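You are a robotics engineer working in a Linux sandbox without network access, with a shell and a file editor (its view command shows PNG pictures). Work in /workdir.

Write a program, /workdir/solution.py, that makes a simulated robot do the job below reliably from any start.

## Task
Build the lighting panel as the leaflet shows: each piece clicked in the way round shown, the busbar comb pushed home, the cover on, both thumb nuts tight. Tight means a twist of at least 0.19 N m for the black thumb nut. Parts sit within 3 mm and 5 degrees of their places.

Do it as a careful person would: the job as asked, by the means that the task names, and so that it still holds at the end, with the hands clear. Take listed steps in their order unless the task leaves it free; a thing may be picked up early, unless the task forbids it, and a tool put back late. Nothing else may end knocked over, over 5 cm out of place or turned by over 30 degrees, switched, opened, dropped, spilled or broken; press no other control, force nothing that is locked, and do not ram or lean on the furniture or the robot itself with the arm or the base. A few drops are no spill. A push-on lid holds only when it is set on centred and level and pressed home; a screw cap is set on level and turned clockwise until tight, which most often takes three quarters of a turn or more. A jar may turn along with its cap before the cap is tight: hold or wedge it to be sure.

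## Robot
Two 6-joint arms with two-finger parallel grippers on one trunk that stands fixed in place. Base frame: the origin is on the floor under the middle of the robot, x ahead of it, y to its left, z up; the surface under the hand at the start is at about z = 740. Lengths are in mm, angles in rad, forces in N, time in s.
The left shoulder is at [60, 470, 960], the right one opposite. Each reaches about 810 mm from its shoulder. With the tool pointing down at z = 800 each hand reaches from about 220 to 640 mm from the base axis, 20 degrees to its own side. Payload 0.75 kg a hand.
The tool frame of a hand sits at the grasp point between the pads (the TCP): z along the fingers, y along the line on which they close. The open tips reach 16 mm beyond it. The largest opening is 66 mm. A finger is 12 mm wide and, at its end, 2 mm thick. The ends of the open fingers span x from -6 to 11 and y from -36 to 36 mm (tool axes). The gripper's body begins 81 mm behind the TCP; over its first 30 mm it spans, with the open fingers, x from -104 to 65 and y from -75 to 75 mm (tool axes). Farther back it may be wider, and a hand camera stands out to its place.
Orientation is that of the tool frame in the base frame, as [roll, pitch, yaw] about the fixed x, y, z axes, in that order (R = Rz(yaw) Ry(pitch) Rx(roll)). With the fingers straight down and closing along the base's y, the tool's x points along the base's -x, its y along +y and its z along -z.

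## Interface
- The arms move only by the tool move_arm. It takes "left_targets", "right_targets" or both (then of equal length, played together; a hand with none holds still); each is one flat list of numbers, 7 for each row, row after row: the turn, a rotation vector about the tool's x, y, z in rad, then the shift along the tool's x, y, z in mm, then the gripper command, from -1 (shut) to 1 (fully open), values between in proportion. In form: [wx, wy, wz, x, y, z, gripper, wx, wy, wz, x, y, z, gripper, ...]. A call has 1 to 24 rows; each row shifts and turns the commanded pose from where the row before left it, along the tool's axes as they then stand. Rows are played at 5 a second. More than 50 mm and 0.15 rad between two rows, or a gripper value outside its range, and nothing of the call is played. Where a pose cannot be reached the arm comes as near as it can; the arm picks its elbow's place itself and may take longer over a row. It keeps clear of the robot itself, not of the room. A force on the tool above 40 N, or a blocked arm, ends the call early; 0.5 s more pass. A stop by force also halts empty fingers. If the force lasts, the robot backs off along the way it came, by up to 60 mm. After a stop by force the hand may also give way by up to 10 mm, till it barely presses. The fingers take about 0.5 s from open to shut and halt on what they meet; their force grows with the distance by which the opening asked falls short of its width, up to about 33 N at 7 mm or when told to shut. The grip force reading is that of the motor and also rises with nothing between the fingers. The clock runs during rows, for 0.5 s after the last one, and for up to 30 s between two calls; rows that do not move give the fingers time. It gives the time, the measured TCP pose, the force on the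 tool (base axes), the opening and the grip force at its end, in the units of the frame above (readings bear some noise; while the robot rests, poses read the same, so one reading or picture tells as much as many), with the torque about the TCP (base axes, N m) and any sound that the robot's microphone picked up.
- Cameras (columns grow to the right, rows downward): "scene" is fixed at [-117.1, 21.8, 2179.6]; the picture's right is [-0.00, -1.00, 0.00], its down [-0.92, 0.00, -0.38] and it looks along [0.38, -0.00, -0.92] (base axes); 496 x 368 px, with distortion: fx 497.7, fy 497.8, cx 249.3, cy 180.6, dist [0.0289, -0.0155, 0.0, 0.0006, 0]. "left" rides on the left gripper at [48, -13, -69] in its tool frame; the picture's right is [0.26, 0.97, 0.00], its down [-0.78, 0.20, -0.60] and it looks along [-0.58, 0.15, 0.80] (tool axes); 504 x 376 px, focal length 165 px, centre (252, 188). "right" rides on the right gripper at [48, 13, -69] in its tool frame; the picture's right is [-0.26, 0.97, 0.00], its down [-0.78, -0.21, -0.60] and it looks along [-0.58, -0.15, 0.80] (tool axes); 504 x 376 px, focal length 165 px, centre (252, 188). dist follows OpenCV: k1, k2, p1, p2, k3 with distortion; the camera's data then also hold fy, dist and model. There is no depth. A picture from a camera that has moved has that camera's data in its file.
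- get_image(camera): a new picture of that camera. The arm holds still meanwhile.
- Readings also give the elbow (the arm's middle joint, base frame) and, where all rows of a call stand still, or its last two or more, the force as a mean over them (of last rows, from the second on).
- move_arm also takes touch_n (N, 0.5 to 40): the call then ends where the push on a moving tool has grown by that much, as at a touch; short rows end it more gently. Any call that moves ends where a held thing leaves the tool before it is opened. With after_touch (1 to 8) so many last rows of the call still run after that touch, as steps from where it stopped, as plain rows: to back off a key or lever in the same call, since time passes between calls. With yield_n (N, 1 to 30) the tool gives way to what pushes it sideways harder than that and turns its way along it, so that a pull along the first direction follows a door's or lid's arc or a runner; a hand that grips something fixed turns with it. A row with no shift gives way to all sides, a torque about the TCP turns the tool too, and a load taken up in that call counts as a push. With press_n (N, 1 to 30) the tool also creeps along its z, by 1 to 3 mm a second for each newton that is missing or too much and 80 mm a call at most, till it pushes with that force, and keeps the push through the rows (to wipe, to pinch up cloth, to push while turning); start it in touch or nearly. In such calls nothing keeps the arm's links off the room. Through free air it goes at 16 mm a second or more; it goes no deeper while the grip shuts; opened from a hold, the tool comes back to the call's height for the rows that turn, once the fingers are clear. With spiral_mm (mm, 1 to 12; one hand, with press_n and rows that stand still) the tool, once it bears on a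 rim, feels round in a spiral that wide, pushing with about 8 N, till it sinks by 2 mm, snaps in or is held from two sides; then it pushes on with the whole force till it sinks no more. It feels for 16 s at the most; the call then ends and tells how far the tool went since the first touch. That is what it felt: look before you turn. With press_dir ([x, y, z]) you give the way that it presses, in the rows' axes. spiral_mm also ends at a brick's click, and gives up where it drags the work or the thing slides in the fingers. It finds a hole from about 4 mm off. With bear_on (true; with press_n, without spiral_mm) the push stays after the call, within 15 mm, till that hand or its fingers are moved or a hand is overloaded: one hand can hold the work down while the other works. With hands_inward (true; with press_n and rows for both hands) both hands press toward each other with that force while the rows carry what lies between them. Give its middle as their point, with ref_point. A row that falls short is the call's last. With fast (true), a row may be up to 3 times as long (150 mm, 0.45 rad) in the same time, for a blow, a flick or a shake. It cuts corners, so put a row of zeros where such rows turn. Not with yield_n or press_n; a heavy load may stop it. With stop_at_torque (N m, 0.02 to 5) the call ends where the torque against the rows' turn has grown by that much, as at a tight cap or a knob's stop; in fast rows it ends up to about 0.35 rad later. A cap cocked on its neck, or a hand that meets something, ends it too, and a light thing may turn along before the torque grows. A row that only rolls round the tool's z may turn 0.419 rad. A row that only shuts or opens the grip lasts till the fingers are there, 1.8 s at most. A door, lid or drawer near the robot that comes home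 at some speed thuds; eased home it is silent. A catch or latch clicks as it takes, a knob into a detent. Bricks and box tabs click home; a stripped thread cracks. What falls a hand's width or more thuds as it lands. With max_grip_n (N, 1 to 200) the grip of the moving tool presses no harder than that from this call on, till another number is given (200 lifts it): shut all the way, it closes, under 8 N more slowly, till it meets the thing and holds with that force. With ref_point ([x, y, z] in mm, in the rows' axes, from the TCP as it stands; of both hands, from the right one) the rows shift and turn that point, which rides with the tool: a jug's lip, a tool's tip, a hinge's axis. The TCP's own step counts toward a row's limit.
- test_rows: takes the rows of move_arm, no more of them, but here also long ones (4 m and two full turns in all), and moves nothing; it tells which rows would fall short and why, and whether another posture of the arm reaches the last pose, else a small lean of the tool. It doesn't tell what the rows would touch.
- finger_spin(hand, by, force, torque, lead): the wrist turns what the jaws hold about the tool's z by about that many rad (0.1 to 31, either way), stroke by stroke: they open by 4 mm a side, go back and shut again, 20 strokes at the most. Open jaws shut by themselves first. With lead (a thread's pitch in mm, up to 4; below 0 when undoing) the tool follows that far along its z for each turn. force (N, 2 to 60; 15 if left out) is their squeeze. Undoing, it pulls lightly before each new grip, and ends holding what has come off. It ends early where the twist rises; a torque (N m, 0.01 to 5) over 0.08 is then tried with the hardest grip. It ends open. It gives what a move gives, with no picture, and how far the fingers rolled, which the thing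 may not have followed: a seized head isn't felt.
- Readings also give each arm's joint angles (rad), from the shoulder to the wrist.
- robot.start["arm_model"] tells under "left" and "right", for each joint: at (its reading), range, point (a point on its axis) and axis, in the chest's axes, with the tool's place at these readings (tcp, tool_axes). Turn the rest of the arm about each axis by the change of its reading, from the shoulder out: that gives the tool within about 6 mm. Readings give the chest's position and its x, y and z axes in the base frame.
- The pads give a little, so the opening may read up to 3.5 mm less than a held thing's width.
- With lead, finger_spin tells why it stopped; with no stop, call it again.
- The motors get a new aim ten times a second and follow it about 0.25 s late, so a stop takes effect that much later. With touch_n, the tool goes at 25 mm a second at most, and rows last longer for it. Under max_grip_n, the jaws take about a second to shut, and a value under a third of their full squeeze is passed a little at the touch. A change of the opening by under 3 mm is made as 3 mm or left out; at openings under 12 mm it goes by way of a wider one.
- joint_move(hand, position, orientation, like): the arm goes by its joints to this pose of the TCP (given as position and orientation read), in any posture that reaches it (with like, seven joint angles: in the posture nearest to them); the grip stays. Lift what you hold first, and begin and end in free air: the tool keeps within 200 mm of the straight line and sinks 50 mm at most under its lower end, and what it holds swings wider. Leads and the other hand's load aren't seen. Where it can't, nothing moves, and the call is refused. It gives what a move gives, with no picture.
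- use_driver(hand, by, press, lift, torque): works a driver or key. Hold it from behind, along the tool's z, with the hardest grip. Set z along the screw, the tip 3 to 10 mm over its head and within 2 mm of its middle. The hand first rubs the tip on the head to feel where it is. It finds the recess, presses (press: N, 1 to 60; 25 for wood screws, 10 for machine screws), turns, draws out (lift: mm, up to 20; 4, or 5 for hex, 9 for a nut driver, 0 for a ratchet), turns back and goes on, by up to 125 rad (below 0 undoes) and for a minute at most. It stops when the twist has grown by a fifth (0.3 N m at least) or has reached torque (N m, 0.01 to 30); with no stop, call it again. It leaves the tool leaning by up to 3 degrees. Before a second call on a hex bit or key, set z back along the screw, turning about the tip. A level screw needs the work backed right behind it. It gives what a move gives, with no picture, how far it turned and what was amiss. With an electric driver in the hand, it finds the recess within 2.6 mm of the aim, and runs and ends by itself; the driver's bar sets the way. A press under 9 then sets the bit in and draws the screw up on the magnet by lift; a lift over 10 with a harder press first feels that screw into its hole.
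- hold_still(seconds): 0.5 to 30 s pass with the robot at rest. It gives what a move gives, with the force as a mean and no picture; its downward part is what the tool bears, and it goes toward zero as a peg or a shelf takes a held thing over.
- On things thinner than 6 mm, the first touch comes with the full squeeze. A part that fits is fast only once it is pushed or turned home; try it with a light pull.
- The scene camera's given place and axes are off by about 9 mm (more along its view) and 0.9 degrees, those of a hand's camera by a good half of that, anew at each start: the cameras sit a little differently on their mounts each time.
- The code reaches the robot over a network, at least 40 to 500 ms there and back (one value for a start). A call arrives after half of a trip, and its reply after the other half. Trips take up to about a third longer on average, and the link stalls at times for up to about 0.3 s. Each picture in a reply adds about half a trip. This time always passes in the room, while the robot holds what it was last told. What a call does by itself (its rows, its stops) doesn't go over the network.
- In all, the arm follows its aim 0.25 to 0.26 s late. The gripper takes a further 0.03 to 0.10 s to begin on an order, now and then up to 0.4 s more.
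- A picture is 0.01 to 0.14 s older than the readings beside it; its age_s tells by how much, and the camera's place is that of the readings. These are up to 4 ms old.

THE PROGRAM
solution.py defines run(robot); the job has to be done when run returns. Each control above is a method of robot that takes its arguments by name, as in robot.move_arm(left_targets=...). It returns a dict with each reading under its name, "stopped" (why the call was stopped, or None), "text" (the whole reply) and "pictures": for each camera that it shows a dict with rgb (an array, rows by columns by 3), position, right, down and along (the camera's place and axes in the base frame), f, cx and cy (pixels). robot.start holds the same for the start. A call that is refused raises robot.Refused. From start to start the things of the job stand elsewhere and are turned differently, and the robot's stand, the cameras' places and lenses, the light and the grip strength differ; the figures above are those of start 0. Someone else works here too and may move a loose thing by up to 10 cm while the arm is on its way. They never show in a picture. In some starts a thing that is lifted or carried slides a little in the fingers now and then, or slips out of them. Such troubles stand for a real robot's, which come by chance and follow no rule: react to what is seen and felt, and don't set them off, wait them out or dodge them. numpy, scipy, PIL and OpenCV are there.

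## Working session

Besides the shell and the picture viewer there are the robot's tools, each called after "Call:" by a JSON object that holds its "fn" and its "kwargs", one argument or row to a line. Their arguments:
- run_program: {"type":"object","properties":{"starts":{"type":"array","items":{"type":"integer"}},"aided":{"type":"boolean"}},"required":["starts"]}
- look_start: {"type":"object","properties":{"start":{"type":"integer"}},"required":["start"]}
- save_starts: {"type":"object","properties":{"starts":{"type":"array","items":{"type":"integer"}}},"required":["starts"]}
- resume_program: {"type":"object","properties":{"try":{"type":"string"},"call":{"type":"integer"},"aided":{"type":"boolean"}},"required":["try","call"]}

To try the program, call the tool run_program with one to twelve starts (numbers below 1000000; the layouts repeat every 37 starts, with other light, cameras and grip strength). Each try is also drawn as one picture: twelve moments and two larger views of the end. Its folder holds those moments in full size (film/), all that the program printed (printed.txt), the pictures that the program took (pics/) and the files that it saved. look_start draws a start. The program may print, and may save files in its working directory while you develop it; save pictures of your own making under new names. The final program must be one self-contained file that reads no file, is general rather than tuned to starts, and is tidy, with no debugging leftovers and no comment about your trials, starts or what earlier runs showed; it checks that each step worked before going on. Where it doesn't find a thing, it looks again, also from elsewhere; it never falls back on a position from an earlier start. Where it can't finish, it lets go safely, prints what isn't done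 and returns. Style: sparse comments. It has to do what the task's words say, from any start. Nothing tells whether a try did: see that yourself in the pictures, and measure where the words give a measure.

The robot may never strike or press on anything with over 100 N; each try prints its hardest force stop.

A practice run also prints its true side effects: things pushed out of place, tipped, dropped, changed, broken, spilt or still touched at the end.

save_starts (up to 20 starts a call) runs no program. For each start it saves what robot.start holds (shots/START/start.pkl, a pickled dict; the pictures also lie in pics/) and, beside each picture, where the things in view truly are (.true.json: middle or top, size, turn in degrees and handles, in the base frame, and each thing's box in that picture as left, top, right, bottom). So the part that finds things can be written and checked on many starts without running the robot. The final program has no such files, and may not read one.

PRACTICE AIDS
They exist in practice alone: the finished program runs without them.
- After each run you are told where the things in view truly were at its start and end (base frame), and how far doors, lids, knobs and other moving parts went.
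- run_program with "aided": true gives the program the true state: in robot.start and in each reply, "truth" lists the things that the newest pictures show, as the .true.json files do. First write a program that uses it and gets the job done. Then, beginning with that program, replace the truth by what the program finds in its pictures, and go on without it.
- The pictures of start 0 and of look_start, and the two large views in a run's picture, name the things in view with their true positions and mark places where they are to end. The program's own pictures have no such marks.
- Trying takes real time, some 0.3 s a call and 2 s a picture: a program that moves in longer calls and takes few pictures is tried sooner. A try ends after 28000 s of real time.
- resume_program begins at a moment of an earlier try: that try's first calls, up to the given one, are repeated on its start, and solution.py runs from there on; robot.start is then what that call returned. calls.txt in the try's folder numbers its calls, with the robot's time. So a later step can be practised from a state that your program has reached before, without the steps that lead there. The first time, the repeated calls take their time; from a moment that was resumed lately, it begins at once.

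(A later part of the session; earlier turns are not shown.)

```bash
cd /workdir; cat src/50_arm.py src/60_sight.py
```

```text
# ---------------------------------------------------------------- arms

UPPER, FORE, WRIST, CRANK = 300.0, 300.0, 199.8, 59.55
LOW = np.array([-2.6, -1.6, 0.24, -2.9, 0.13, -2.9])
HIGH = np.array([2.6, 1.215, 2.9, 2.9, 2.13, 2.9])
STIFFNESS = np.array([73, 260, 225, 54, 65, 22]) * 1000


def about_y(a):
    c, s, o = np.cos(a), np.sin(a), np.zeros_like(a)
    return np.stack([c, o, s, o, o + 1, o, -s, o, c], -1).reshape(*np.shape(a), 3, 3)


def about_z(a):
    c, s, o = np.cos(a), np.sin(a), np.zeros_like(a)
    return np.stack([c, -s, o, s, c, o, o, o, o + 1], -1).reshape(*np.shape(a), 3, 3)


def forward(shoulder, q):
    """Tool poses for rows of joint angles."""
    q = np.moveaxis(np.asarray(q, float), -1, 0)
    upper = about_z(q[0]) @ about_y(q[1])
    fore = upper @ about_y(q[2])
    M = np.zeros((*q.shape[1:], 4, 4))
    M[..., :3, :3] = fore @ about_z(q[3]) @ about_y(q[4]) @ about_z(q[5])
    M[..., :3, 3] = shoulder + upper @ [CRANK, 0, UPPER] + fore[..., 2] * FORE + M[..., :3, 2] * WRIST
    M[..., 3, 3] = 1
    return M


def inverse(shoulder, M):
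    """Joint angles for tool poses, elbow up, and the distance from the shoulder to the wrist."""
    w = M[..., :3, 3] - WRIST * M[..., :3, 2] - shoulder
    span, upper, bend = np.linalg.norm(w, axis=-1), np.hypot(CRANK, UPPER), np.arctan2(CRANK, UPPER)
    waist = np.arctan2(w[..., 1], w[..., 0])
    elbow = np.arccos(np.clip((span ** 2 - upper ** 2 - FORE ** 2) / (2 * upper * FORE), -1, 1))
    lean = np.arctan2(np.hypot(w[..., 0], w[..., 1]), w[..., 2]) - np.arctan2(FORE * np.sin(elbow), upper + FORE * np.cos(elbow))
    R = np.swapaxes(about_z(waist) @ about_y(lean + elbow), -1, -2) @ M[..., :3, :3]
    return np.stack([waist, lean - bend, elbow + bend, np.arctan2(R[..., 1, 2], R[..., 0, 2]),
                     np.arccos(np.clip(R[..., 2, 2], -1, 1)), np.arctan2(R[..., 2, 1], -R[..., 2, 0])], -1), span


def between(A, B, step=8.0, turn=0.05):
    """Poses along the straight way from A to B, without A."""
    t = gap(A, B)
    n = int(max(norm(t[:3]) / step, norm(t[3:]) / turn)) + 1
    return np.array([twisted(A, t * k / n, A[:3, 3]) for k in range(1, n + 1)])


def off_stand(M):
    """Room between the hand and the plate that the arms stand on."""
    balls = np.array([(0, -35, 0, 15), (0, 35, 0, 15), (0, -55, -70, 27), (0, 55, -70, 27), (42, 0, -85, 33),
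                      (-80, 0, -117, 34), (0, 0, -190, 42)])
    return ((spanned(M, balls[:, :3])[..., ::2] - [165, 847]).max(-1) - balls[:, 3]).min(-1)


class Trouble(Exception):
    """A step did not work out."""


class Changed(Trouble):
    """Things are not as the plan took them to be."""


class Arm:
    """One arm. Poses and angles are true ones, that is readings plus offset; read and aim are in the motors' terms."""

    def __init__(self, robot, hand, listen):
        self.robot, self.hand, self.listen = robot, hand, listen
        self.side = 1 if hand == 'left' else -1
        self.shoulder = np.array([60.0, 470.0 * self.side, 960.0])
        self.offset, self.root = np.zeros(6), self.shoulder
        self.note(robot.start)
        self.aim, self.grip, self.adrift = self.commanded(self.read), 1.0, True
        self.learnt, self.known = np.zeros((2, 6)), np.zeros((2, 6), bool)
        self.load = self.hold = self.taken = self.span = None
        self.home = np.array([-1.6 * self.side, -0.4, 1.8, 0, 1.7, 0])

    def note(self, reply):
        h = self.hand
        if h + '_position' in reply:
            self.told = frame(Rotation.from_euler('xyz', reply[h + '_orientation']).as_matrix(), reply[h + '_position'])
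            self.read = inverse(self.shoulder, self.told)[0]
            self.width = reply.get(h + '_width', getattr(self, 'width', 66.0))
            self.force = np.array(reply.get(h + '_ft_force', np.zeros(3)))

    @property
    def q(self):
        return self.read + self.offset

    @property
    def pose(self):
        return self.place(self.q)

    @property
    def away(self):
        return np.abs(self.q - self.home).max() > 0.05

    @property
    def emptied(self):
        return self.load is not None and not self.span[0] < self.width < self.span[1]

    def place(self, q):
        return forward(self.root, q)

    def solve(self, M):
        return inverse(self.root, M)[0]

    def hide(self, view):
        """Marks the pixels that this arm covers."""
        q, tool = self.q, self.pose
        elbow = self.root + about_z(q[0]) @ about_y(q[1]) @ [CRANK, 0, UPPER]
        joints = [self.root - Z * 130, self.root, elbow, *apply(tool, [Z * -WRIST, Z * -100, Z * 15])]
        radii = np.array([100, 65, 65, 55, 110, 50])
        s = np.arange(0, 5.01, 0.125)
        balls = np.array([np.interp(s, range(6), c) for c in np.transpose(joints)]).T - view.pose[:3, 3]
        rays = view.rays(np.mgrid[3:view.size[1]:6, 3:view.size[0]:6].reshape(2, -1)[::-1].T)
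        along = np.maximum(rays @ balls.T, 0) / np.linalg.norm(rays, axis=1)[:, None]
        covered = ((balls ** 2).sum(1) - along ** 2 < np.interp(s, range(6), radii) ** 2).any(1)
        view.hidden |= cv2.resize(np.uint8(covered).reshape(len(range(3, view.size[1], 6)), -1), view.hidden.shape[::-1])

    def room(self, M):
        """How far the poses lie within the arm's reach and joint ranges, roughly in mm."""
        q, span = inverse(self.root, M)
        q = q - self.offset
        ranges = (np.minimum(q - LOW, HIGH - q) * [100, 300, 300, 100, 100, 100]).min(-1)
        return np.min([ranges, 601 - span, span - 200, off_stand(M)], axis=0)

    def raised(self, q, rise):
        """These joint angles with the wrist lifted, drawn in where the reach ends."""
        if not rise:
            return q
        M = shifted(self.place(q), Z * rise)
        wrist = M[:3, 3] - WRIST * M[:3, 2] - self.root
        level = min(norm(wrist[:2]), np.sqrt(max(598 ** 2 - wrist[2] ** 2, 0)))
        M[:2, 3] += unit(wrist[:2]) * level - wrist[:2]
        lifted = self.solve(M)
        return np.clip(lifted if np.abs(lifted - q).max() < 1 else np.r_[lifted[:3], q[3:]], LOW + self.offset, HIGH + self.offset)

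    def commanded(self, angles):
        return forward(self.shoulder, angles)

    def lead(self, angles, way):
        """By how much the aim must lead joints that travel this way (-1 to 1), for their friction and sag."""
        fore = about_y(angles[1] + angles[2])
        axes = np.array([fore[:, 2], (fore @ about_z(angles[3]))[:, 1]])
        tool = fore @ about_z(angles[3]) @ about_y(angles[4])[:, 2]
        reach = np.sin(angles[1] + 0.2) + fore[0, 2] + 0.5 * tool[0]
        sag = np.r_[0, 0.1 + 0.66 * reach, 0.52, axes @ np.cross(Z, tool) * [0.4, 0.25] - [0, 0.08], 0]
        band = np.array([0.2, 0.2 + 0.28 * reach, 0.34, 0.1, 0.1, 0.24])
        return (band * way - sag) * DEG + self.learnt[0] * (1 - way) / 2 + self.learnt[1] * (1 + way) / 2

    def learn(self, travel):
        """Notes the lag of joints that have just travelled, or that lag more than was thought possible."""
        lag = inverse(self.shoulder, self.aim)[0] - self.read
        for k, way in enumerate(BOTH):
            news = np.clip(lag - self.lead(self.read, way * np.ones(6)), -0.012, 0.012)
            shown = (travel * way > 0) | (news * way > 0)
            self.learnt[k] += news * shown * np.where(self.known[k], 0.6, 1)
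            self.learnt[1 - k] += news * shown * ~self.known.any(0)
            self.known[k] |= shown

    def rows(self, aims):
        rows, A = [], self.aim
        for goal in aims:
            for B in between(A, goal, 48, 0.145):
                step = np.r_[rotvec(A[:3, :3].T @ B[:3, :3]), (B - A)[:3, 3] @ A[:3, :3]]
                rows.append(([*np.where(np.abs(step) < 1e-9, 0, step), self.grip], B))
                A = B
        return rows

    def play(self, aims, rest=3, **options):
        """Plays commanded poses and lets the joints come to rest."""
        rows = self.rows([*aims, *[aims[-1]] * rest])
        for k in range(0, len(rows), 24):
            some, before = rows[k:k + 24], self.aim
            reply = self.robot.move_arm(**{self.hand + '_targets': [float(v) for row, _ in some for v in row]}, **options)
            self.listen(reply)
            self.aim = some[-1][1]
            why = reply['stopped'] or ('out of reach' if 'out of reach' in reply['text'] else None)
            if why:
                way = np.concatenate([between(A, B, 0.5) for A, B in itertools.pairwise([before] + [B for _, B in some])])
                on_line = way[np.linalg.norm(way[:, :3, 3] - self.told[:3, 3], axis=1).argmin()]
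                self.aim, self.adrift = on_line if 'line' in why else self.told, True
                if 'left the tool' in why:
                    self.span = 0, 0
                if not self.emptied:
                    raise Trouble('the %s arm was stopped: %s' % (self.hand, why))
            if self.emptied:
                raise Changed('the %s slipped' % self.load.kind.name)

    def follow(self, path, pace=1.0, **options):
        """Travels through these joint angles, easing in and out."""
        self.learnt[:], self.known[:] = 0, False
        path = np.vstack([self.q, path]) - self.offset
        path = np.vstack([np.linspace(a, b, 2 + int(np.abs(b - a).max() / 0.02))[:-1] for a, b in itertools.pairwise(path)] + [path[-1]])
        poses = self.commanded(path)
        cost = np.maximum(np.linalg.norm(np.diff(poses[:, :3, 3], axis=0), axis=1) / 36,
                          np.linalg.norm(np.diff(poses[:, :3, :3], axis=0), axis=(1, 2)) / 0.17)
        along = np.r_[0, np.cumsum(cost + 1e-9)] / pace
        marks = [along[-1]]
        while True:
            step = min(1.0, 0.15 + 0.8 * (along[-1] - marks[-1]), 0.3 + 0.5 * marks[-1])
            if marks[-1] - step < 0.05:
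                break
            marks.append(marks[-1] - step)
        stops = np.array([np.interp(marks[::-1], along, joint) for joint in path.T]).T
        way, last, aims = np.zeros(6), self.read, []
        for angles in stops:
            moved = np.abs(angles - last) > 0.1 * DEG
            way, last = np.where(moved, np.sign(angles - last), way), np.where(moved, angles, last)
            aims.append(angles + self.lead(angles, way))
        self.play(self.commanded(aims), **options)
        self.learn(way * (np.abs(path[-1] - path[max(0, len(path) - 8)]) > DEG))

    def nudge(self, goal, point, **options):
        """One plain shift that takes a point of the tool to the goal, allowing for the play of the joints."""
        before, aim = self.read, self.aim
        low, high = self.lead(before, -np.ones(6)), self.lead(before, np.ones(6))
        for _ in range(90):
            angles = inverse(self.shoulder, aim)[0]
            miss = goal - apply(self.place(np.clip(before, angles - high, angles - low) + self.offset), point)
            if norm(miss) < 0.15:
                break
            aim = shifted(aim, unit(miss) * max(0.2, 0.5 * norm(miss)))
        self.play(between(self.aim, aim, 12), **options)
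        self.learn((self.read - before) * (np.abs(self.read - before) > 0.12 * DEG))

    def settle(self, M, point=(0, 0, 0), within=(1.0, 1.0, 1.0), tries=5, **options):
        """Steps until a point that rides with the tool is in place."""
        goal = apply(M, point)
        for _ in range(tries):
            if norm((goal - apply(self.pose, point)) / within) < 1:
                break
            self.nudge(goal, point, **options)

    def bear(self, M, point, forces, **options):
        """Winds the soft joints up so that a point of the tool, held at M, pushes with these forces in turn."""
        q = self.solve(M)
        J = (self.place(q + np.eye(6) * 1e-5) - M) @ np.r_[point, 1] * 1e5
        q = q - self.offset
        torques = np.asarray(forces) @ J[:, :3].T
        way = np.clip(torques / STIFFNESS / (0.1 * DEG), -1, 1)
        self.learnt[:], self.known[:] = 0, False
        self.play(self.commanded([q + self.lead(q, w) + t / STIFFNESS for w, t in zip(way, torques)]), **options)

    def relax(self):
        """Unwinds the joints where they stand."""
        self.bear(self.pose, TIP, [np.zeros(3)], rest=1)

    def line(self, M, pace=0.5, **options):
        self.follow(self.solve(between(self.pose, M)), pace, **options)

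    def push(self, shift, step=10, **options):
        """Shifts the commanded pose as it stands."""
        self.play(between(self.aim, shifted(self.aim, shift), step), **options)

    def jaws(self, width, **options):
        self.grip = float(np.clip(width / 33 - 1, -1, 1))
        self.play([self.aim], **options)

    def roll(self, by, step=0.2):
        """Rolls about the tool's z and gives the torque against it at the end."""
        n = int(abs(by) / step) + 1
        rows = [0, 0, float(by) / n, 0, 0, 0, self.grip] * n + [0, 0, 0, 0, 0, 0, self.grip] * 2
        reply = self.robot.move_arm(**{self.hand + '_targets': rows})
        self.listen(reply)
        self.aim = self.aim @ frame(rot(Z * by))
        if reply['stopped']:
            self.aim, self.adrift = self.told, True
            raise Trouble('the %s arm was stopped: %s' % (self.hand, reply['stopped']))
        return -self.told[:3, 2] @ reply[self.hand + '_torque']

    def anchor(self):
        """Makes the commanded pose a known one again; for free air only."""
        if self.adrift:
            q = self.read
            M = self.commanded(q + self.lead(q, np.zeros(6)))
            like = np.array([q[0], q[1], 0, q[2], q[3], q[4], q[5]]) * [-self.side, 1, 1, 1, -self.side, 1, -self.side]
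            self.listen(self.robot.joint_move(hand=self.hand, position=M[:3, 3].tolist(), like=like.tolist(),
                                              orientation=Rotation.from_matrix(M[:3, :3]).as_euler('xyz').tolist()))
            self.aim, self.adrift = M, False


# ---------------------------------------------------------------- calibration

DOWN = np.diag([-1.0, 1, -1])


def upright(x, y, yaw):
    return frame(rot(Z * yaw), (x, y, TABLE))


def plan_view(view, z=TABLE, cell=3.0):
    """The picture laid flat on the bench: colours, whether each cell is in view, and the cells' places."""
    places = np.moveaxis(np.mgrid[150:950:cell, -850:850:cell], 0, -1)
    px, depth = view.project(np.dstack([places, np.full(places.shape[:2], z)]))
    return view.sample(px), view.free(px) & (depth > 0), places


def white_balance(view):
    """Gains that give the bench its usual colour."""
    rgb, seen, places = plan_view(view, cell=8.0)
    rgb = rgb[seen & (places[..., 0] > 250) & (places[..., 0] < 750) & (np.abs(places[..., 1]) < 600)]
    if len(rgb) < 50:
        return None
    rgb = rgb[rgb.sum(1) > 0.75 * np.percentile(rgb.sum(1), 75)]
    warmth = np.log((rgb[:, 0] + 1) / (rgb[:, 2] + 1))
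    return WOOD / np.median(rgb[warmth > np.percentile(warmth, 70) - 0.15], axis=0)


class Survey:
    """Least squares for the offsets of the joints and shoulders and the base's pose, from sightings of the base."""

    SIGMA = np.r_[np.tile(np.r_[np.array([0.8, 0.4, 0.5, 2.5, 2.5, 3]) * DEG, 4, 4, 2], 2), 200, 200, 0.5]

    def __init__(self, arms, mounts):
        self.arms, self.mounts, self.sightings = arms, mounts, []
        self.start = np.r_[np.zeros(18), 430, 0, -np.pi / 2]
        self.x, self.cov = self.start.copy(), np.diag(self.SIGMA ** 2)

    @property
    def base(self):
        return upright(*self.x[18:])

    def camera(self, hand, angles, x=None):
        x = (self.x if x is None else x)[9 * HANDS.index(hand):]
        return forward(self.arms[hand].shoulder + x[6:9], angles + x[:6]) @ self.mounts[hand]

    def miss(self, hand, angles, seen, x):
        return gap(upright(*x[18:]), self.camera(hand, angles, x) @ seen, BASE.centre)

    def slope(self, *sighting):
        r = self.miss(*sighting, self.x)
        return r, np.array([(self.miss(*sighting, self.x + d) - r) * 1e5 for d in np.eye(len(self.x)) * 1e-5]).T

    def play(self, view):
        """What the model leaves out, as a covariance of the base's apparent pose."""
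        A = carry(view.pose[:3, 3], apply(self.base, BASE.centre))
        return A @ spread(1.0, 0.25) @ A.T

    def doubt(self, view):
        _, J = self.slope(view.hand, view.angles, inv(view.pose) @ self.base)
        return J @ self.cov @ J.T + self.play(view)

    def add(self, view, fit):
        noise = np.linalg.inv(fit.info / 4 + np.linalg.inv(spread(100, 30))) + self.play(view)
        self.sightings.append(((view.hand, view.angles, inv(view.pose) @ fit.pose), np.linalg.inv(noise)))
        for again in range(4):
            H = np.diag(self.SIGMA ** -2)
            g = H @ (self.x - self.start)
            for sighting, W in self.sightings:
                r, J = self.slope(*sighting)
                W = W / (1 + (r @ W @ r / 40 if again > 1 else 0))
                H, g = H + J.T @ W @ J, g + J.T @ W @ r
            self.cov = np.linalg.inv(H)
            self.x = self.x - self.cov @ g
        for k, hand in enumerate(HANDS):
            arm = self.arms[hand]
            arm.offset, arm.root = self.x[9 * k:9 * k + 6], arm.shoulder + self.x[9 * k + 6:9 * k + 9]


def find_base(view):
    """The dark tray on the bench."""
    rgb, seen, places = plan_view(view, TABLE + 10)
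    dark = (rgb[..., 0] < 140) & (rgb[..., 0] < 1.15 * rgb[..., 2] + 5) & seen & (places[..., 0] > 260)
    score = 2.2 * cv2.blur(dark.astype(np.float32), (95, 65)) - cv2.blur(dark.astype(np.float32), (125, 95))
    middle = places.reshape(-1, 2)[(score * (places[..., 0] < 700)).argmax()]
    guesses = sweep(view, BASE, [upright(*middle, a * DEG) for a in range(-130, -49, 4)], 40)
    fits = [Fit(view, BASE, pose, spread((6, 6, 15), (2, 2, 2.5))) for _, pose in guesses]
    return max((f for f in fits if f.share > 0.35 and f.support > 150), key=lambda f: f.support, default=None)


def attitudes(tilts=(0, 15, 30, 45), yaws=12):
    """Tool orientations that point more or less down."""
    leans = [rot(tilt * DEG * np.array([np.cos(a), np.sin(a), 0])) for tilt in tilts for a in np.arange(8 if tilt else 1) * np.pi / 4]
    return np.array([lean @ rot(Z * 2 * np.pi * k / yaws) @ DOWN for lean in leans for k in range(yaws)])


def viewpoints(mount, target, distance, Rs, rise=0.5):
    """Tool poses from which the camera shows the target clear of the fingers."""
    M = np.tile(np.eye(4), (len(Rs), 1, 1))
    M[:, :3, :3] = Rs
    M[:, :3, 3] = target - Rs @ apply(mount, distance * unit([0, -rise, 1]))
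    return M
```

```bash
cd /workdir; cat src/65_find.py
```

```text
# ---------------------------------------------------------------- finding things

COARSE = 2.6
ON_BENCH = spread((4, 4, 1.2), (0.4, 0.4, 3))
LEAFLET = Shape([(-222, 222, -8, 6, 0, 316, WHITE)])
FAMILY = {kind: (kind,) for kind, _ in STEPS} | {
    kind: family for family in ((MAIN, TRIP, TIMER), (GREEN_BREAKER, YELLOW_BREAKER, BLUE_BREAKER)) for kind in family}
CLUES = [(WHITE, 45, 0.3, [COVER]), (WHITE, 9, 0.3, [TIMER, YELLOW_BREAKER, BLANK]), (BLUE, 6, 0.15, [NEUTRAL, BLUE_BREAKER]),
         (GREEN, 6, 0.15, [EARTH, GREEN_BREAKER]), (YELLOW, 6, 0.15, [YELLOW_BREAKER]), (BLACK, 7, 0.3, [STOP, NUT]),
         (COPPER, 9, 0.02, [COMB])]


class Thing:
    """A loose part; votes hold the evidence for each of its variants, grain that of its best picture."""

    def __init__(self, kind, pose):
        self.kind, self.pose = kind, pose
        self.votes, self.grain, self.looks = np.zeros(len(variants(kind, pose))).reshape(len(FAMILY[kind]), -1), np.inf, 0

    @property
    def shape(self):
        return self.kind.shape

    @property
    def middle(self):
        return apply(self.pose, self.shape.centre)

    @property
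    def margin(self):
        return np.inf if self.votes.size < 2 else np.diff(np.sort(self.votes.ravel()))[-1]

    @property
    def doubt(self):
        lies_flat = norm(self.pose - settled(self.kind, self.pose)) < 1e-3 and apply(self.pose, self.shape.corners)[:, 2].min() < TABLE + 1
        return ON_BENCH if lies_flat else spread(3, 3)

    def vote(self, view, others):
        if self.margin < 1500:
            self.votes += np.reshape([weigh([view], kind.shape, pose, others, 5000).gain for kind, pose in variants(self.kind, self.pose)],
                                     self.votes.shape)

    def become(self, kind):
        """Takes a kind of its family, the way round that has the most votes."""
        self.kind, votes = kind, self.votes[FAMILY[kind].index(kind)]
        if votes[-1] > votes[0] + 25:
            self.pose, self.votes = self.pose @ HALF_TURN, self.votes[:, ::-1].copy()


def likeness(seen, colour):
    """How well hues agree with colours, from 0 to 1."""
    want = hues(np.asarray(colour, np.float32))
    vivid = np.maximum(np.hypot(want[..., 1] - 0.15, 2 * want[..., 2]) - 0.25, 0)
    bright, warm, green = np.moveaxis(seen - want, -1, 0)
    warm = warm / (np.where(warm < 0, 0.11, 0.065) + 0.3 * vivid + 0.18 * np.clip(4.8 - want[..., 0], 0, 1))
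    return np.exp(-0.5 * ((bright / np.where(bright < 0, 0.5, 0.35)) ** 2 + warm ** 2 + (green / (0.04 + 0.15 * vivid)) ** 2))


def explained(seen, colour, owner):
    """How well hues agree with what the rays meet; the bench has planks of several shades."""
    bright, warm, green = np.moveaxis(seen, -1, 0)
    warm = warm - np.clip(warm, 0.28 + 0.3 * np.clip(5.05 - bright, 0, 0.3), 0.55)
    bench = np.exp(-0.5 * ((np.minimum(bright - 4.9, 0) / 0.45) ** 2 + (np.maximum(bright - 5.3, 0) / 0.12) ** 2
                           + (warm / 0.05) ** 2 + ((green - 0.02) / 0.04) ** 2))
    return np.where(owner < 0, 0.85 * bench, likeness(seen, colour))


def patch(view, shape, pose, count):
    """Points over what a view shows of a shape: pixels, depths, colours and the area that each stands for."""
    box, depth = view.project(apply(pose, shape.corners))
    lo, hi = np.clip([box.min(0), box.max(0)], -150, view.size + 149)
    pitch = max(1.0, np.sqrt(np.prod(hi - lo) / count))
    px = np.mgrid[lo[0] + pitch / 2:hi[0]:pitch, lo[1] + pitch / 2:hi[1]:pitch].reshape(2, -1).T
    depth, colour, owner = cast([(shape, pose)], view.pose[:3, 3], view.rays(px[:len(px) * (depth.max() > 0)]))
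    k = np.flatnonzero(owner == 0)
    return px[k], depth[k], colour[k], pitch * pitch


Weight = collections.namedtuple('Weight', 'gain agreement lead shown')


def weigh(views, shape, pose, others, count=800):
    """The pixels that a shape explains better than the other things do. Per pixel in view, how well and how much better
    it explains them. The share of it that is in view."""
    own = rival = seen = whole = 1e-6
    for view in views:
        px, depth, colour, area = patch(view, shape, pose, count)
        behind, *backdrop = cast(others, view.pose[:3, 3], view.rays(px))
        hue, shown = view.sample(px, view.hue), area * (view.free(px, 0) & (behind > depth - 3))
        own, rival = own + likeness(hue, colour) @ shown, rival + explained(hue, *backdrop) @ shown
        seen, whole = seen + shown.sum(), whole + area * len(px) + 1
    return Weight(own - rival, own / seen, (own - rival) / seen, seen / whole)


class Backdrop:
    """The depth of the known things in a view, and how well they and the bare bench explain each pixel."""

    def __init__(self, view, things):
        grid = np.moveaxis(np.mgrid[0.5:view.size[1]:2, 0.5:view.size[0]:2][::-1], 0, -1)
        depth, colour, owner = (cv2.resize(np.float32(v).reshape(*grid.shape[:2], -1), view.hidden.shape[::-1], interpolation=0)
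                                for v in cast(things, view.pose[:3, 3], view.rays(grid.reshape(-1, 2))))
        self.view, self.depth = view, depth
        self.like = np.float32(explained(view.hue, colour, owner))
        self.covered = cv2.dilate(np.uint8(owner >= 0), np.ones((5, 5), np.uint8)) > 0

    def gains(self, px, depth, colour):
        """How much better these colours explain the pixels."""
        seen = self.view.free(px, 0) & (self.view.sample(px, self.depth) > depth - 8)
        return (likeness(self.view.sample(px, self.view.hue), colour) - self.view.sample(px, self.like)) * seen

    def slide(self, shape, pose, shifts):
        """The gains of a shape at a pose after each of these shifts."""
        view = self.view
        px, depth, colour, area = patch(view, shape, pose, 220)
        pts = view.pose[:3, 3] + view.rays(px) * depth[:, None]
        return self.gains(*view.project(pts + shifts[:, None]), colour).sum(1) * area


def find_leaflet(sightings):
    """The leaflet's pose in the base's frame, by its print; sightings are (view, the base's pose in it)."""
    x, z = np.mgrid[-204:205:12, 8:301:12].reshape(2, -1)
    ink = 0.35 * (np.abs((x + 70) % 134 - 67) < 46) * (np.abs((z - 8) % 88 - 44) < 27) * (z < 270)
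    ink = ink * np.where((x < -70) & (z > 180), 3, 1) + 0.45 * (x < 24) * (z > 280)
    pts, best = np.c_[x, 0 * x, z], np.array([0.0, 250, 0])
    for reach, step in (((144, 80, 12), (16, 16, 4)), ((18, 24, 4), (6, 6, 2))):
        tries = best + np.array(list(itertools.product(*[range(-r, r + 1, s) for r, s in zip(reach, step)])))
        poses = np.array([frame(rot(Z * a * DEG) @ rot(X * -0.5), (x, y, 0)) for x, y, a in tries])
        score = 0
        for view, base in sightings:
            px, depth = view.project(spanned(base @ poses, pts))
            seen = view.free(px) & (depth > 0)
            count = seen.sum(1) + 1e-6
            a, b = (seen * (v - (seen * v).sum(1)[:, None] / count[:, None]) for v in (-view.sample(px, view.hue[..., 0]), ink))
            score = score + np.sqrt(count) * (a * b).sum(1) / np.sqrt((a * a).sum(1) * (b * b).sum(1) + 1)
        best = tries[score.argmax()]
    return poses[score.argmax()]


def colour_cast(views, base):
    """Gains that would give the base its known colours."""
    misses = []
    for view in views:
        px, _, colour, _ = patch(view, BASE, base, 3000)
        misses.append((hues(colour) - view.sample(px, view.hue))[view.free(px) & (colour[:, 0] > 100)])
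    return np.exp(1.12 * np.linalg.solve(HUE, np.median(np.vstack([np.zeros(3), *misses]), axis=0)))


def settled(kind, pose):
    """The nearest pose in which a part lies flat on the bench, unless it leans or lies on something else."""
    k, middle = np.abs(pose[2, :3]).argmax(), apply(pose, kind.shape.centre)
    up = pose[:3, k] * np.sign(pose[2, k])
    flat = kind.resting(rot(np.cross(up, Z) * np.arccos(min(up[2], 1)) / max(norm(up[:2]), 1e-9)) @ pose[:3, :3], middle)
    return flat if middle[2] - apply(flat, kind.shape.centre)[2] < 5 and up[2] > np.cos(5 * DEG) else pose


def variants(kind, pose):
    """The parts that share a body with this one, each both ways round."""
    return [(other, pose @ turn) for other in FAMILY[kind] for turn in (np.eye(4), HALF_TURN)[:1 + (len(kind.turns) == 1)]]


def plausible(kind, share, weight, slack=1.0):
    return share > kind.clarity * slack and weight.agreement > 0.4 * slack and weight.lead > 0.2 * (slack - 0.9)


def disc(radius, steps=7):
    grid = np.mgrid[-steps:steps + 1, -steps:steps + 1, 0:1].reshape(3, -1).T * radius / steps
    return grid[np.linalg.norm(grid, axis=1) < 1.05 * radius]


def guesses(backdrop, px, kinds):
    """Kinds and rough poses on the bench that may explain a pixel and what lies round it."""
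    found = []
    for kind in kinds:
        shifts = disc(0.7 * kind.shape.radius + 5)
        for R in kind.rests[:2]:
            middle = backdrop.view.on_plane(px, apply(kind.resting(R, X), kind.shape.centre)[2])[0]
            turns = (0,) if kind is NUT else range(0, 180 if R is FLAT[0] and len(kind.turns) > 1 else 360, 15)
            poses = [kind.resting(rot(Z * a * DEG) @ R, middle) for a in turns]
            gains = np.array([backdrop.slide(kind.shape, pose, shifts) for pose in poses])
            best = gains.max(1)
            peaks = np.flatnonzero((best >= np.roll(best, 1)) & (best >= np.roll(best, -1)))
            found += [(best[k], kind, shifted(poses[k], shifts[gains[k].argmax()])) for k in peaks[np.argsort(-best[peaks])[:2]]]
    most = max(gain for gain, _, _ in found)
    return [(kind, pose) for gain, kind, pose in found if gain > 0.5 * most or kind is COMB]


def tumbles(kind):
    """Orientations all round, with those on a face among them."""
    if kind is NUT:
        ups = [(np.sin(a), 0, np.cos(a)) for a in np.arange(0, 181, 15) * DEG]
    else:
        ups = [(np.sin(a) * np.cos(b), np.sin(a) * np.sin(b), np.cos(a)) for a in np.arange(0, 41 if kind is COVER else 181, 18) * DEG
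               for b in np.linspace(0, 2 * np.pi, max(1, 4 * round(5 * np.sin(a))), False) if b < 6.28 / len(kind.turns)]
    tilts = [Rotation.align_vectors([Z], [up])[0].as_matrix() for up in ups]
    return [rot(Z * a * DEG) @ R for R in tilts for a in range(0, 360, 18)]


class Relief:
    """The heights of the things round a place."""

    def __init__(self, things, middle, radius):
        self.corner, steps = middle[:2] - radius, np.arange(0, 2 * radius, 2.0)
        self.places = np.dstack([*np.meshgrid(steps + self.corner[0], steps + self.corner[1], indexing='ij'), np.zeros((len(steps),) * 2)])
        eye = np.r_[middle[:2], 2e4]
        depth = cast(things, eye, (self.places.reshape(-1, 3) - eye) / 2e4)[0]
        self.places[..., 2] = cv2.dilate(2e4 - depth.reshape(len(steps), -1), np.ones((2, 2)))

    def drop(self, pts, shifts):
        """Sets the heights of level shifts so that the points come to lie on the things."""
        i, j = (np.clip((pts[:, k] + shifts[:, k, None] - self.corner[k]) / 2, 0, len(self.places) - 1).astype(int) for k in (0, 1))
        return np.c_[shifts[:, :2], (self.places[i, j, 2] - pts[:, 2]).max(1)]


def fallen_guesses(kind, backdrops, relief, middle):
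    """Rough poses, any way up, in which a part would lie near a place and explain the views."""
    pts, shifts, found = skin(kind.shape, max(5, kind.shape.radius / 15)), disc(0.5 * kind.shape.radius + 8, 5), []
    for R in tumbles(kind):
        pose = frame(R, middle - R @ kind.shape.centre)
        lower = apply(pose, pts)
        moves = relief.drop(lower[lower[:, 2] < middle[2] + 3], shifts)
        found.append((backdrops[0].slide(kind.shape, pose, moves), pose, moves))
    found = sorted(found, key=lambda f: -f[0].max())[:max(100, len(found) // 5)]
    found = [(gains + sum(b.slide(kind.shape, pose, moves) for b in backdrops[1:]), pose, moves) for gains, pose, moves in found]
    poses = [shifted(pose, moves[gains.argmax()]) for gains, pose, moves in sorted(found, key=lambda f: -f[0].max())]
    flat = [pose for pose in poses if np.abs(pose[2, :3]).max() > 0.999]
    return poses[:14] + flat[:8]


def fit_all(views, shape, pose, cov, others):
    """The pose that suits several views, and the mean share of its edges that they show."""
    for _ in range(2):
        fits = []
        for view in views:
            fits.append(Fit(view, shape, pose, cov, others))
            if fits[-1].share > 0.25:
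                pose, cov = fits[-1].pose, np.linalg.inv(np.linalg.inv(cov) + fits[-1].info / 4) + spread(1.0, 0.7)
    return pose, np.average([fit.share for fit in fits], weights=[fit.edges.weight.sum() + 1e-6 for fit in fits])


def lookalikes(thing, view):
    """Other kinds and poses that would show much the same outline."""
    kind, pose = thing.kind, thing.pose
    if kind is COMB and thing.doubt is ON_BENCH:
        return [(kind, pose @ frame(p=X * x)) for x in (-36, -18, 18, 36)]
    if len(FAMILY[kind]) == 1 or thing.doubt is not ON_BENCH or abs(pose[2, 1]) > 0.1:
        return []
    other = YELLOW_BREAKER if kind in FAMILY[TIMER] else TIMER
    if abs(pose[2, 0]) < 0.9:
        return [(other, pose @ frame(p=X * x)) for x in (-9, 9)]
    top = view.project(thing.middle + Z * kind.shape.bounds[1, 0])[0]
    return [(other, other.resting(pose[:3, :3], view.on_plane(top, TABLE + 2 * other.shape.bounds[1, 0])[0]))]


def clash(kind, pose, things):
    return clearance(apply(pose, kind.flesh)[None], 0.0, things, 0)[0] < -3




LOG = []
```

```bash
cd /workdir; cat src/70_bench.py
```

```text
# ---------------------------------------------------------------- what is on the bench

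def clearance(pts, berth, things, floor=TABLE):
    """For each row of points, the least room left to the things and the bench, up to 20 mm."""
    room = np.minimum(pts[..., 2] - floor, 20 + berth)
    lo, hi = pts.min((0, 1)) - 20, pts.max((0, 1)) + 20
    for shape, pose in things:
        box = apply(pose, shape.corners)
        if (box.min(0) < hi).all() and (box.max(0) > lo).all():
            local = (pts - pose[:3, 3]) @ pose[:3, :3]
            near = ((local > shape.bounds[0] - 15) & (local < shape.bounds[1] + 15)).all(-1)
            if near.any():
                room[near] = np.minimum(room[near], shape.distance(local[near]))
    return (room - berth).min(-1)


class Bench:
    """The arms, the cameras and all that is known of the things."""

    def __init__(self, robot):
        self.robot = robot
        self.arms = {hand: Arm(robot, hand, self.listen) for hand in HANDS}
        self.mounts = {hand: find_mount([(robot.start['pictures'][hand], arm.width)], usual_mount(arm.side))[0]
                       for hand, arm in self.arms.items()}
        self.survey = Survey(self.arms, self.mounts)
        self.gains, self.heard, self.floor, self.lost = {}, '', TABLE + 85, {}
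        self.panel, self.leaflet, self.lid, self.loose, self.fitted, self.used = BASE, None, None, [], [], []

    def listen(self, reply):
        self.heard += reply['text']
        for arm in self.arms.values():
            arm.note(reply)
            if arm.load:
                arm.load.pose = arm.pose @ arm.hold

    def other(self, arm):
        return self.arms[HANDS[arm.side > 0]]

    def scenery(self, *skip):
        base = self.survey.base
        fixed = [] if self.leaflet is None else [(self.panel, base), (LEAFLET, base @ self.leaflet)]
        fixed += [] if self.lid is None else [(COVER.shape, base @ self.lid)]
        return fixed + [(t.shape, t.pose) for t in self.loose if t not in skip]

    def picture(self, arm, picture=None):
        hand = arm.hand
        view = View(picture or self.robot.get_image(camera=hand)['pictures'][hand], self.survey.camera(hand, arm.read), hand, arm.read)
        hide_fingers(view, self.mounts[hand], arm.width)
        self.other(arm).hide(view)
        if self.gains.get(hand) is None:
            self.gains[hand] = white_balance(view)
        if self.gains[hand] is not None:
            view.balance(self.gains[hand])
        return view

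    def room(self, arm, M, width=None, skip=(), load=True):
        """Room that the hand, and what it holds, has at these poses."""
        things = self.scenery(arm.load, *skip) + [(PALM, self.other(arm).pose)]
        room = clearance(spanned(M, hand_points(arm.width if width is None else width)), BERTH, things, self.floor)
        if arm.load and load:
            room = np.minimum(room, clearance(spanned(M @ arm.hold, arm.load.kind.skin), 0.0, things))
        return np.minimum(room, off_stand(M) + 10)

    def free_places(self, thing):
        """Spots with room for a thing, each with a cost for near neighbours."""
        grid = np.mgrid[250:661:15, -560:561:15].reshape(2, -1).T.astype(float)
        bench = cv2.convexHull(np.float32(self.used))
        room = np.array([cv2.pointPolygonTest(bench, p, True) for p in grid.tolist()])
        room = np.where(room > 0.6 * thing.shape.radius, 300.0, 0)
        for shape, pose in self.scenery(thing):
            hull = cv2.convexHull(apply(pose, shape.corners)[:, :2].astype(np.float32))
            room = np.minimum(room, [-cv2.pointPolygonTest(hull, p, True) for p in grid.tolist()])
        room -= thing.shape.radius
        places = []
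        for k in np.argsort(np.linalg.norm(grid - [330, 0], axis=1) - 5 * np.minimum(room, 40)):
            if room[k] > 6 and len(places) < 18 and all(norm(grid[k] - p[:2]) > 65 for p, _ in places):
                places.append((np.r_[grid[k], TABLE], 0.8 * np.exp(-room[k] / 20)))
        if COVER in self.fitted:
            places += [(apply(self.survey.base, (x, y, 54)), 1.0) for x, y in ((-95, -62), (95, -62), (-60, 60), (0, 60), (60, 60))]
        return places

    def travel(self, arm, goal):
        """Goes to these joint angles, by a higher way where that is needed."""
        arm.anchor()
        ends = arm.place(np.array([arm.q, goal]))
        least = self.room(arm, ends) - 1
        ways = []
        for rise in (0, 40, 80, 130, 200):
            way = [arm.q, arm.raised(arm.q, rise), arm.raised(goal, rise), goal]
            path = np.vstack([np.linspace(a, b, 2 + int(np.abs(b - a).max() / 0.04)) for a, b in itertools.pairwise(way)])
            M = arm.place(path)
            need = np.min([np.linalg.norm(M[:, :3, 3] - end[:3, 3], axis=1) * 0.1 + r for end, r in zip(ends, least)], axis=0)
            ways.append(((self.room(arm, M) - np.minimum(need, 12)).min(), way[1:]))
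            if ways[-1][0] >= 0:
                break
        spare, way = max(ways, key=lambda w: w[0])
        if spare < -10:
            raise Trouble('no free way for the %s arm' % arm.hand)
        arm.follow(way)

    def park(self, *arms):
        for arm in arms or self.arms.values():
            if arm.away:
                self.travel(arm, arm.home)

    def go_and_look(self, arm, target, distance, rank=0, side=np.zeros(3)):
        """Takes a picture of a place from a free pose near the one that the arm is in, if possible from that side."""
        M = viewpoints(self.mounts[arm.hand], target, distance, attitudes())
        M = M[arm.room(M) > 3]
        q = arm.solve(M)
        cost = np.abs(q - arm.q) @ [1, 1, 1, 0.4, 0.4, 0.3] + 6 * (1 + M[:, 2, 2]) + 8 * M[:, :3, 2] @ side
        free = (k for k in np.roll(np.argsort(cost), -7 * rank)[:90] if self.room(arm, M[k:k + 1])[0] > 12)
        for k in itertools.islice(free, 1):
            self.park(self.other(arm))
            self.travel(arm, q[k])
            return self.picture(arm)
        return None

    def calibrate(self):
        """Finds the base and the leaflet, and the errors of the joints' readings from views of the base."""
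        views = [self.picture(arm, self.robot.start['pictures'][hand]) for hand, arm in self.arms.items()]
        seen = [(view, fit.pose) for view in views if (fit := self.sight_base(view, True))]
        scene = View(self.robot.start['pictures']['scene'], camera_pose(self.robot.start['pictures']['scene']))
        scene.balance(white_balance(scene))
        for arm, y in itertools.product(self.arms.values(), (0, 150, -100)):
            view = None if seen else self.go_and_look(arm, np.array([400, y * arm.side, TABLE]), 360)
            seen += [(view, fit.pose)] if view and (fit := self.sight_base(view, True)) else []
        if not seen:
            raise Trouble('the base was not found')
        seen += [(scene, fit.pose)] if (fit := find_base(scene)) else []
        self.leaflet = find_leaflet(seen)
        for arm in self.arms.values():
            for k, (distance, rank) in enumerate(((330, 0), (300, 4), (240, 8), (260, 12), (220, 2))):
                view = self.go_and_look(arm, apply(self.survey.base, Z * 10), distance, rank)
                seen += [(view, fit.pose)] if view and (fit := self.sight_base(view, k < 2)) else []
        self.leaflet = find_leaflet(seen)
        views = [view for view, _ in seen if view.hand]
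        for view in views:
            view.pose = self.survey.camera(view.hand, view.angles)
        for hand in HANDS:
            own = [view for view in views if view.hand == hand]
            self.gains[hand] = self.gains[hand] * colour_cast(own, self.survey.base)
            for view in own:
                view.balance(self.gains[hand])
        return views

    def sight_base(self, view, afresh=False):
        """Fits the base in a view and refines the survey by it."""
        fits = [find_base(view)] if afresh else []
        if self.survey.sightings:
            fits.append(Fit(view, self.panel, self.survey.base, self.survey.doubt(view), self.scenery()[1:]))
        fit = max((f for f in fits if f and f.share > 0.33), key=lambda f: f.support, default=None)
        if fit:
            self.survey.add(view, fit)
        return fit

    def short(self, kind):
        """How many parts with the body of this kind are not accounted for."""
        kinds = self.fitted + [thing.kind for thing in self.loose]
        return sum(k in FAMILY[kind] for k, _ in STEPS) - sum(k in FAMILY[kind] for k in kinds)

    def wanted(self, kind):
        """Whether to look for such a part; one too many is allowed, as a known one may have been moved."""
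        return self.short(kind) > -any(t.kind in FAMILY[kind] and kind is not COVER for t in self.loose)

    def sort_out(self, family):
        """Shares the kinds of a family that are still to be fitted out among its things, by their votes."""
        things = [t for t in self.loose if t.kind in family]
        slots = [family.index(kind) for kind, _ in STEPS[len(self.fitted):] if kind in family]
        votes = np.reshape([t.votes.max(1) - t.votes.max() + 25 * (np.array(family) == t.kind) for t in things], (-1, len(family)))
        given = dict(zip(*linear_sum_assignment(-votes[:, slots])))
        for i, thing in enumerate(things):
            thing.become(family[slots[given[i]] if i in given else votes[i].argmax()])

    def observe(self, view, earlier=(), discover=True):
        """Brings what is known of the loose things up to date with a view."""
        held = [arm.load for arm in self.arms.values()]
        for thing in list(self.loose):
            if thing in self.loose and thing not in held and view.grain(thing.middle) < COARSE:
                self.check(thing, view, earlier)
        if discover and any(self.short(kind) > 0 for kind in FAMILY):
            self.discover(view, earlier)
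        for family in set(FAMILY.values()):
            self.sort_out(family)

    def check(self, thing, view, earlier):
        others, grain = self.scenery(thing), view.grain(thing.middle)
        if weigh([view], thing.shape, thing.pose, others).shown < (0.3 if thing.kind is COVER else 0.6):
            return
        thing.looks += 1
        if (thing.looks < 3 or grain < 0.7 * thing.grain) and self.examine(view, earlier, lookalikes(thing, view)):
            return
        fit, sharp = Fit(view, thing.shape, thing.pose, thing.doubt, others), grain < 1.3 * thing.grain
        if not plausible(thing.kind, fit.share, weigh([view], thing.shape, fit.pose, others), 0.65 if sharp else 0.5):
            return self.forget(thing, thing.doubt is not ON_BENCH)
        thing.pose, thing.grain = settled(thing.kind, fit.pose) if sharp else thing.pose, min(grain, thing.grain)
        thing.vote(view, others)

    def discover(self, view, earlier):
        """Examines the patches of a view that have the colour of a missing part."""
        backdrop = Backdrop(view, self.scenery())
        places = np.moveaxis(np.mgrid[190:830:3.0, -740:740:3.0, TABLE + 15:TABLE + 16], 0, -1)[:, :, 0]
        px = view.project(places)[0]
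        usable = view.free(px) & (view.grain(places) < COARSE)
        for colour, blur, least, kinds in CLUES:
            like, untried, failures = likeness(view.hue, colour), usable.copy(), 0
            while failures < 3 and any(map(self.wanted, kinds)):
                clue = view.sample(px, np.float32(np.maximum(like - backdrop.like, 0) * ~backdrop.covered)) * usable
                clue = cv2.GaussianBlur(clue, (0, 0), blur / 3) * untried
                peak = np.unravel_index(clue.argmax(), clue.shape)
                if clue[peak] < least:
                    break
                found = self.examine(view, earlier, guesses(backdrop, px[peak], kinds))
                untried &= np.linalg.norm(places - places[peak], axis=2) > (1.5 if found else 4) * blur
                failures += not found
                if found:
                    self.examine(view, earlier, lookalikes(found, view))
                    backdrop = Backdrop(view, self.scenery())

    def examine(self, view, earlier, rough):
        """Takes in the guess that explains the views best, if need be in place of things that were misread."""
        best, most = None, 0
        for kind, pose in rough:
            size, others = 0.06 * kind.shape.radius + 2, self.scenery(*self.in_the_way(kind, pose))
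            kind, pose = max(variants(kind, pose), key=lambda v: weigh([view], v[0].shape, v[1], others, 400).gain)
            fit = Fit(view, kind.shape, pose, spread((size, size, 1), (0.3, 0.3, 7)), others)
            if fit.share < kind.clarity:
                continue
            pose = settled(kind, fit.pose)
            rivals = self.in_the_way(kind, pose)
            others = self.scenery(*rivals)
            here = weigh([view], kind.shape, fit.pose, others)
            if plausible(kind, fit.share, here) and here.shown > (0.4 if kind is COVER else 0.65) and not clash(kind, pose, others):
                views = [view] + [v for v in earlier if v.grain(pose[:3, 3]) < COARSE]
                weight = weigh(views, kind.shape, pose, others)
                gain = weight.gain * fit.share - 1.03 * sum(
                    max(0, weigh(views, t.shape, t.pose, others).gain) * Fit(view, t.shape, t.pose, t.doubt, others).share for t in rivals)
                if gain > most and plausible(kind, fit.share, weight, 0.8):
                    best, most = (Thing(kind, pose), rivals, views), gain
        return best and self.admit(*best)

    def admit(self, thing, rivals, views):
        self.loose = [t for t in self.loose if t not in rivals] + [thing]
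        thing.grain, thing.looks = views[0].grain(thing.middle), max([t.looks for t in rivals], default=0)
        for view in views:
            thing.vote(view, self.scenery(thing))
        return thing

    def in_the_way(self, kind, pose):
        held = [arm.load for arm in self.arms.values()]
        return [t for t in self.loose if t not in held and clash(kind, pose, [(t.shape, t.pose)])]

    def forget(self, thing, fell=False):
        say('   forget', thing.kind.name, thing.middle)
        self.loose.remove(thing)
        self.lost[FAMILY[thing.kind]] = thing.middle, fell

    def look(self, target, distance, rank=0, side=np.zeros(3)):
        """A view of a place by the nearer hand that can give one, in a list that is empty if neither can."""
        for arm in sorted(self.arms.values(), key=lambda a: norm(a.root - target) + 150 * bool(a.load) - 60 * a.away):
            view = self.go_and_look(arm, target, distance, rank, side)
            if view:
                return [view]
        return []

    def search(self, kinds, near=None, views=()):
        """Looks the bench over, nearest to a place first, until these kinds of part are accounted for."""
        spots = np.mgrid[230:791:35, -700:701:35, TABLE + 10:TABLE + 11].reshape(3, -1).T
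        local = apply(inv(self.survey.base @ self.leaflet), spots)
        spots = spots[(np.hypot(spots[:, 0] - 60, np.abs(spots[:, 1]) - 470) < 760) & ((np.abs(local[:, 0]) > 220) | (local[:, 1] < -20))]
        apart = np.exp(-((spots[:, None] - spots) ** 2).sum(2) / 2 / 110 ** 2)
        weight = np.exp(-np.linalg.norm(spots - (self.survey.base[:3, 3] if near is None else near), axis=1) / (600 if near is None else 90))
        grain = np.full(len(spots), np.inf)
        for distance, limit, rank in ((250, 2.1, 0), (190, 1.4, 3)):
            earlier = []
            for _ in range(16 if near is None else 6):
                for view in views:
                    self.observe(view, earlier)
                    earlier.append(view)
                    px, depth = view.project(spots)
                    open_view = view.free(px, 20) & (cast(self.scenery(), view.pose[:3, 3], view.rays(px))[0] > depth - 60)
                    grain = np.where(open_view, np.minimum(grain, view.grain(spots)), grain)
                views = []
                if all(self.short(kind) <= 0 for kind in kinds):
                    return
                if (grain < limit).all():
                    break
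                k = (apart @ (weight * (grain >= limit)) * (grain >= limit)).argmax()
                views, grain[apart[k] > 0.85] = self.look(spots[k], distance, rank), 0

    def retrieve(self, kind, near):
        """Looks round a place for a part that has fallen, and may lie any way up and on other things."""
        for offset in (0 * X, -120 * X, 140 * Y, -140 * Y, 120 * X):
            spot = np.r_[(near + offset)[:2], TABLE + 20]
            views = [view for side in (0 * X, Y - 0.4 * X, -Y - 0.4 * X) for view in self.look(spot, 170 + kind.shape.radius, 0, 0.7 * side)]
            for view in views:
                self.observe(view, discover=False)
            if views and self.rummage(kind, views, spot):
                return self.sort_out(FAMILY[kind])

    def rummage(self, kind, views, spot):
        others = self.scenery()
        backdrops, relief = [Backdrop(view, others) for view in views], Relief(others, spot, 260)
        places, clue, count = relief.places + Z * 10, 0, 0.7
        colours = [kind.shape.colour[0]] + [colour for colour, *_, kinds in CLUES if kind in kinds]
        for backdrop in backdrops:
            view = backdrop.view
            like = np.max([likeness(view.hue, np.multiply(colour, shade)) for colour in colours for shade in (1, 0.7)], axis=0)
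            px, depth = view.project(places)
            seen = view.free(px) & (view.grain(places) < COARSE) & (view.sample(px, backdrop.depth) > depth - 10)
            clue, count = clue + view.sample(px, np.float32(np.maximum(like - backdrop.like, 0))) * seen, count + seen
        clue = cv2.GaussianBlur(clue / count * (places[..., 0] > 200) * (places[..., 2] < TABLE + 100), (0, 0), kind.shape.radius / 6 + 2)
        best, most = None, 0
        for _ in range(4):
            middle = places[np.unravel_index(clue.argmax(), clue.shape)]
            clue[np.linalg.norm((places - middle)[..., :2], axis=2) < kind.shape.radius + 10] = 0
            backdrops.sort(key=lambda b: -b.view.free(b.view.project(middle + disc(kind.shape.radius))[0]).mean() / b.view.grain(middle))
            views = [b.view for b in backdrops]
            for pose in fallen_guesses(kind, backdrops, relief, middle):
                pose, share = fit_all(views, kind.shape, pose, spread(0.06 * kind.shape.radius + 2, 8), others)
                weight = weigh(views, kind.shape, pose, others)
                LOG.append((pose, share, weight))
                if plausible(kind, share, weight, 0.92) and weight.gain * share > most and not clash(kind, pose, others):
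                    best, most = pose, weight.gain * share
            if best is not None:
                return self.admit(Thing(kind, settled(kind, best)), [], views)
        return None

    def take_stock(self):
        """Finds the base and all the parts, and looks at the fronts of those that could be mistaken."""
        self.search(FAMILY, views=self.calibrate())
        for thing in list(self.loose):
            if thing in self.loose and thing.margin < 120:
                for view in self.look(thing.middle, 170, 0, thing.pose[:3, 2] * [1, 1, 0]):
                    self.observe(view)
        self.open_up()

    def open_up(self):
        self.floor = TABLE
        self.used = np.vstack([apply(pose, shape.corners)[:, :2] for shape, pose in self.scenery() if shape is not LEAFLET]).tolist()
```

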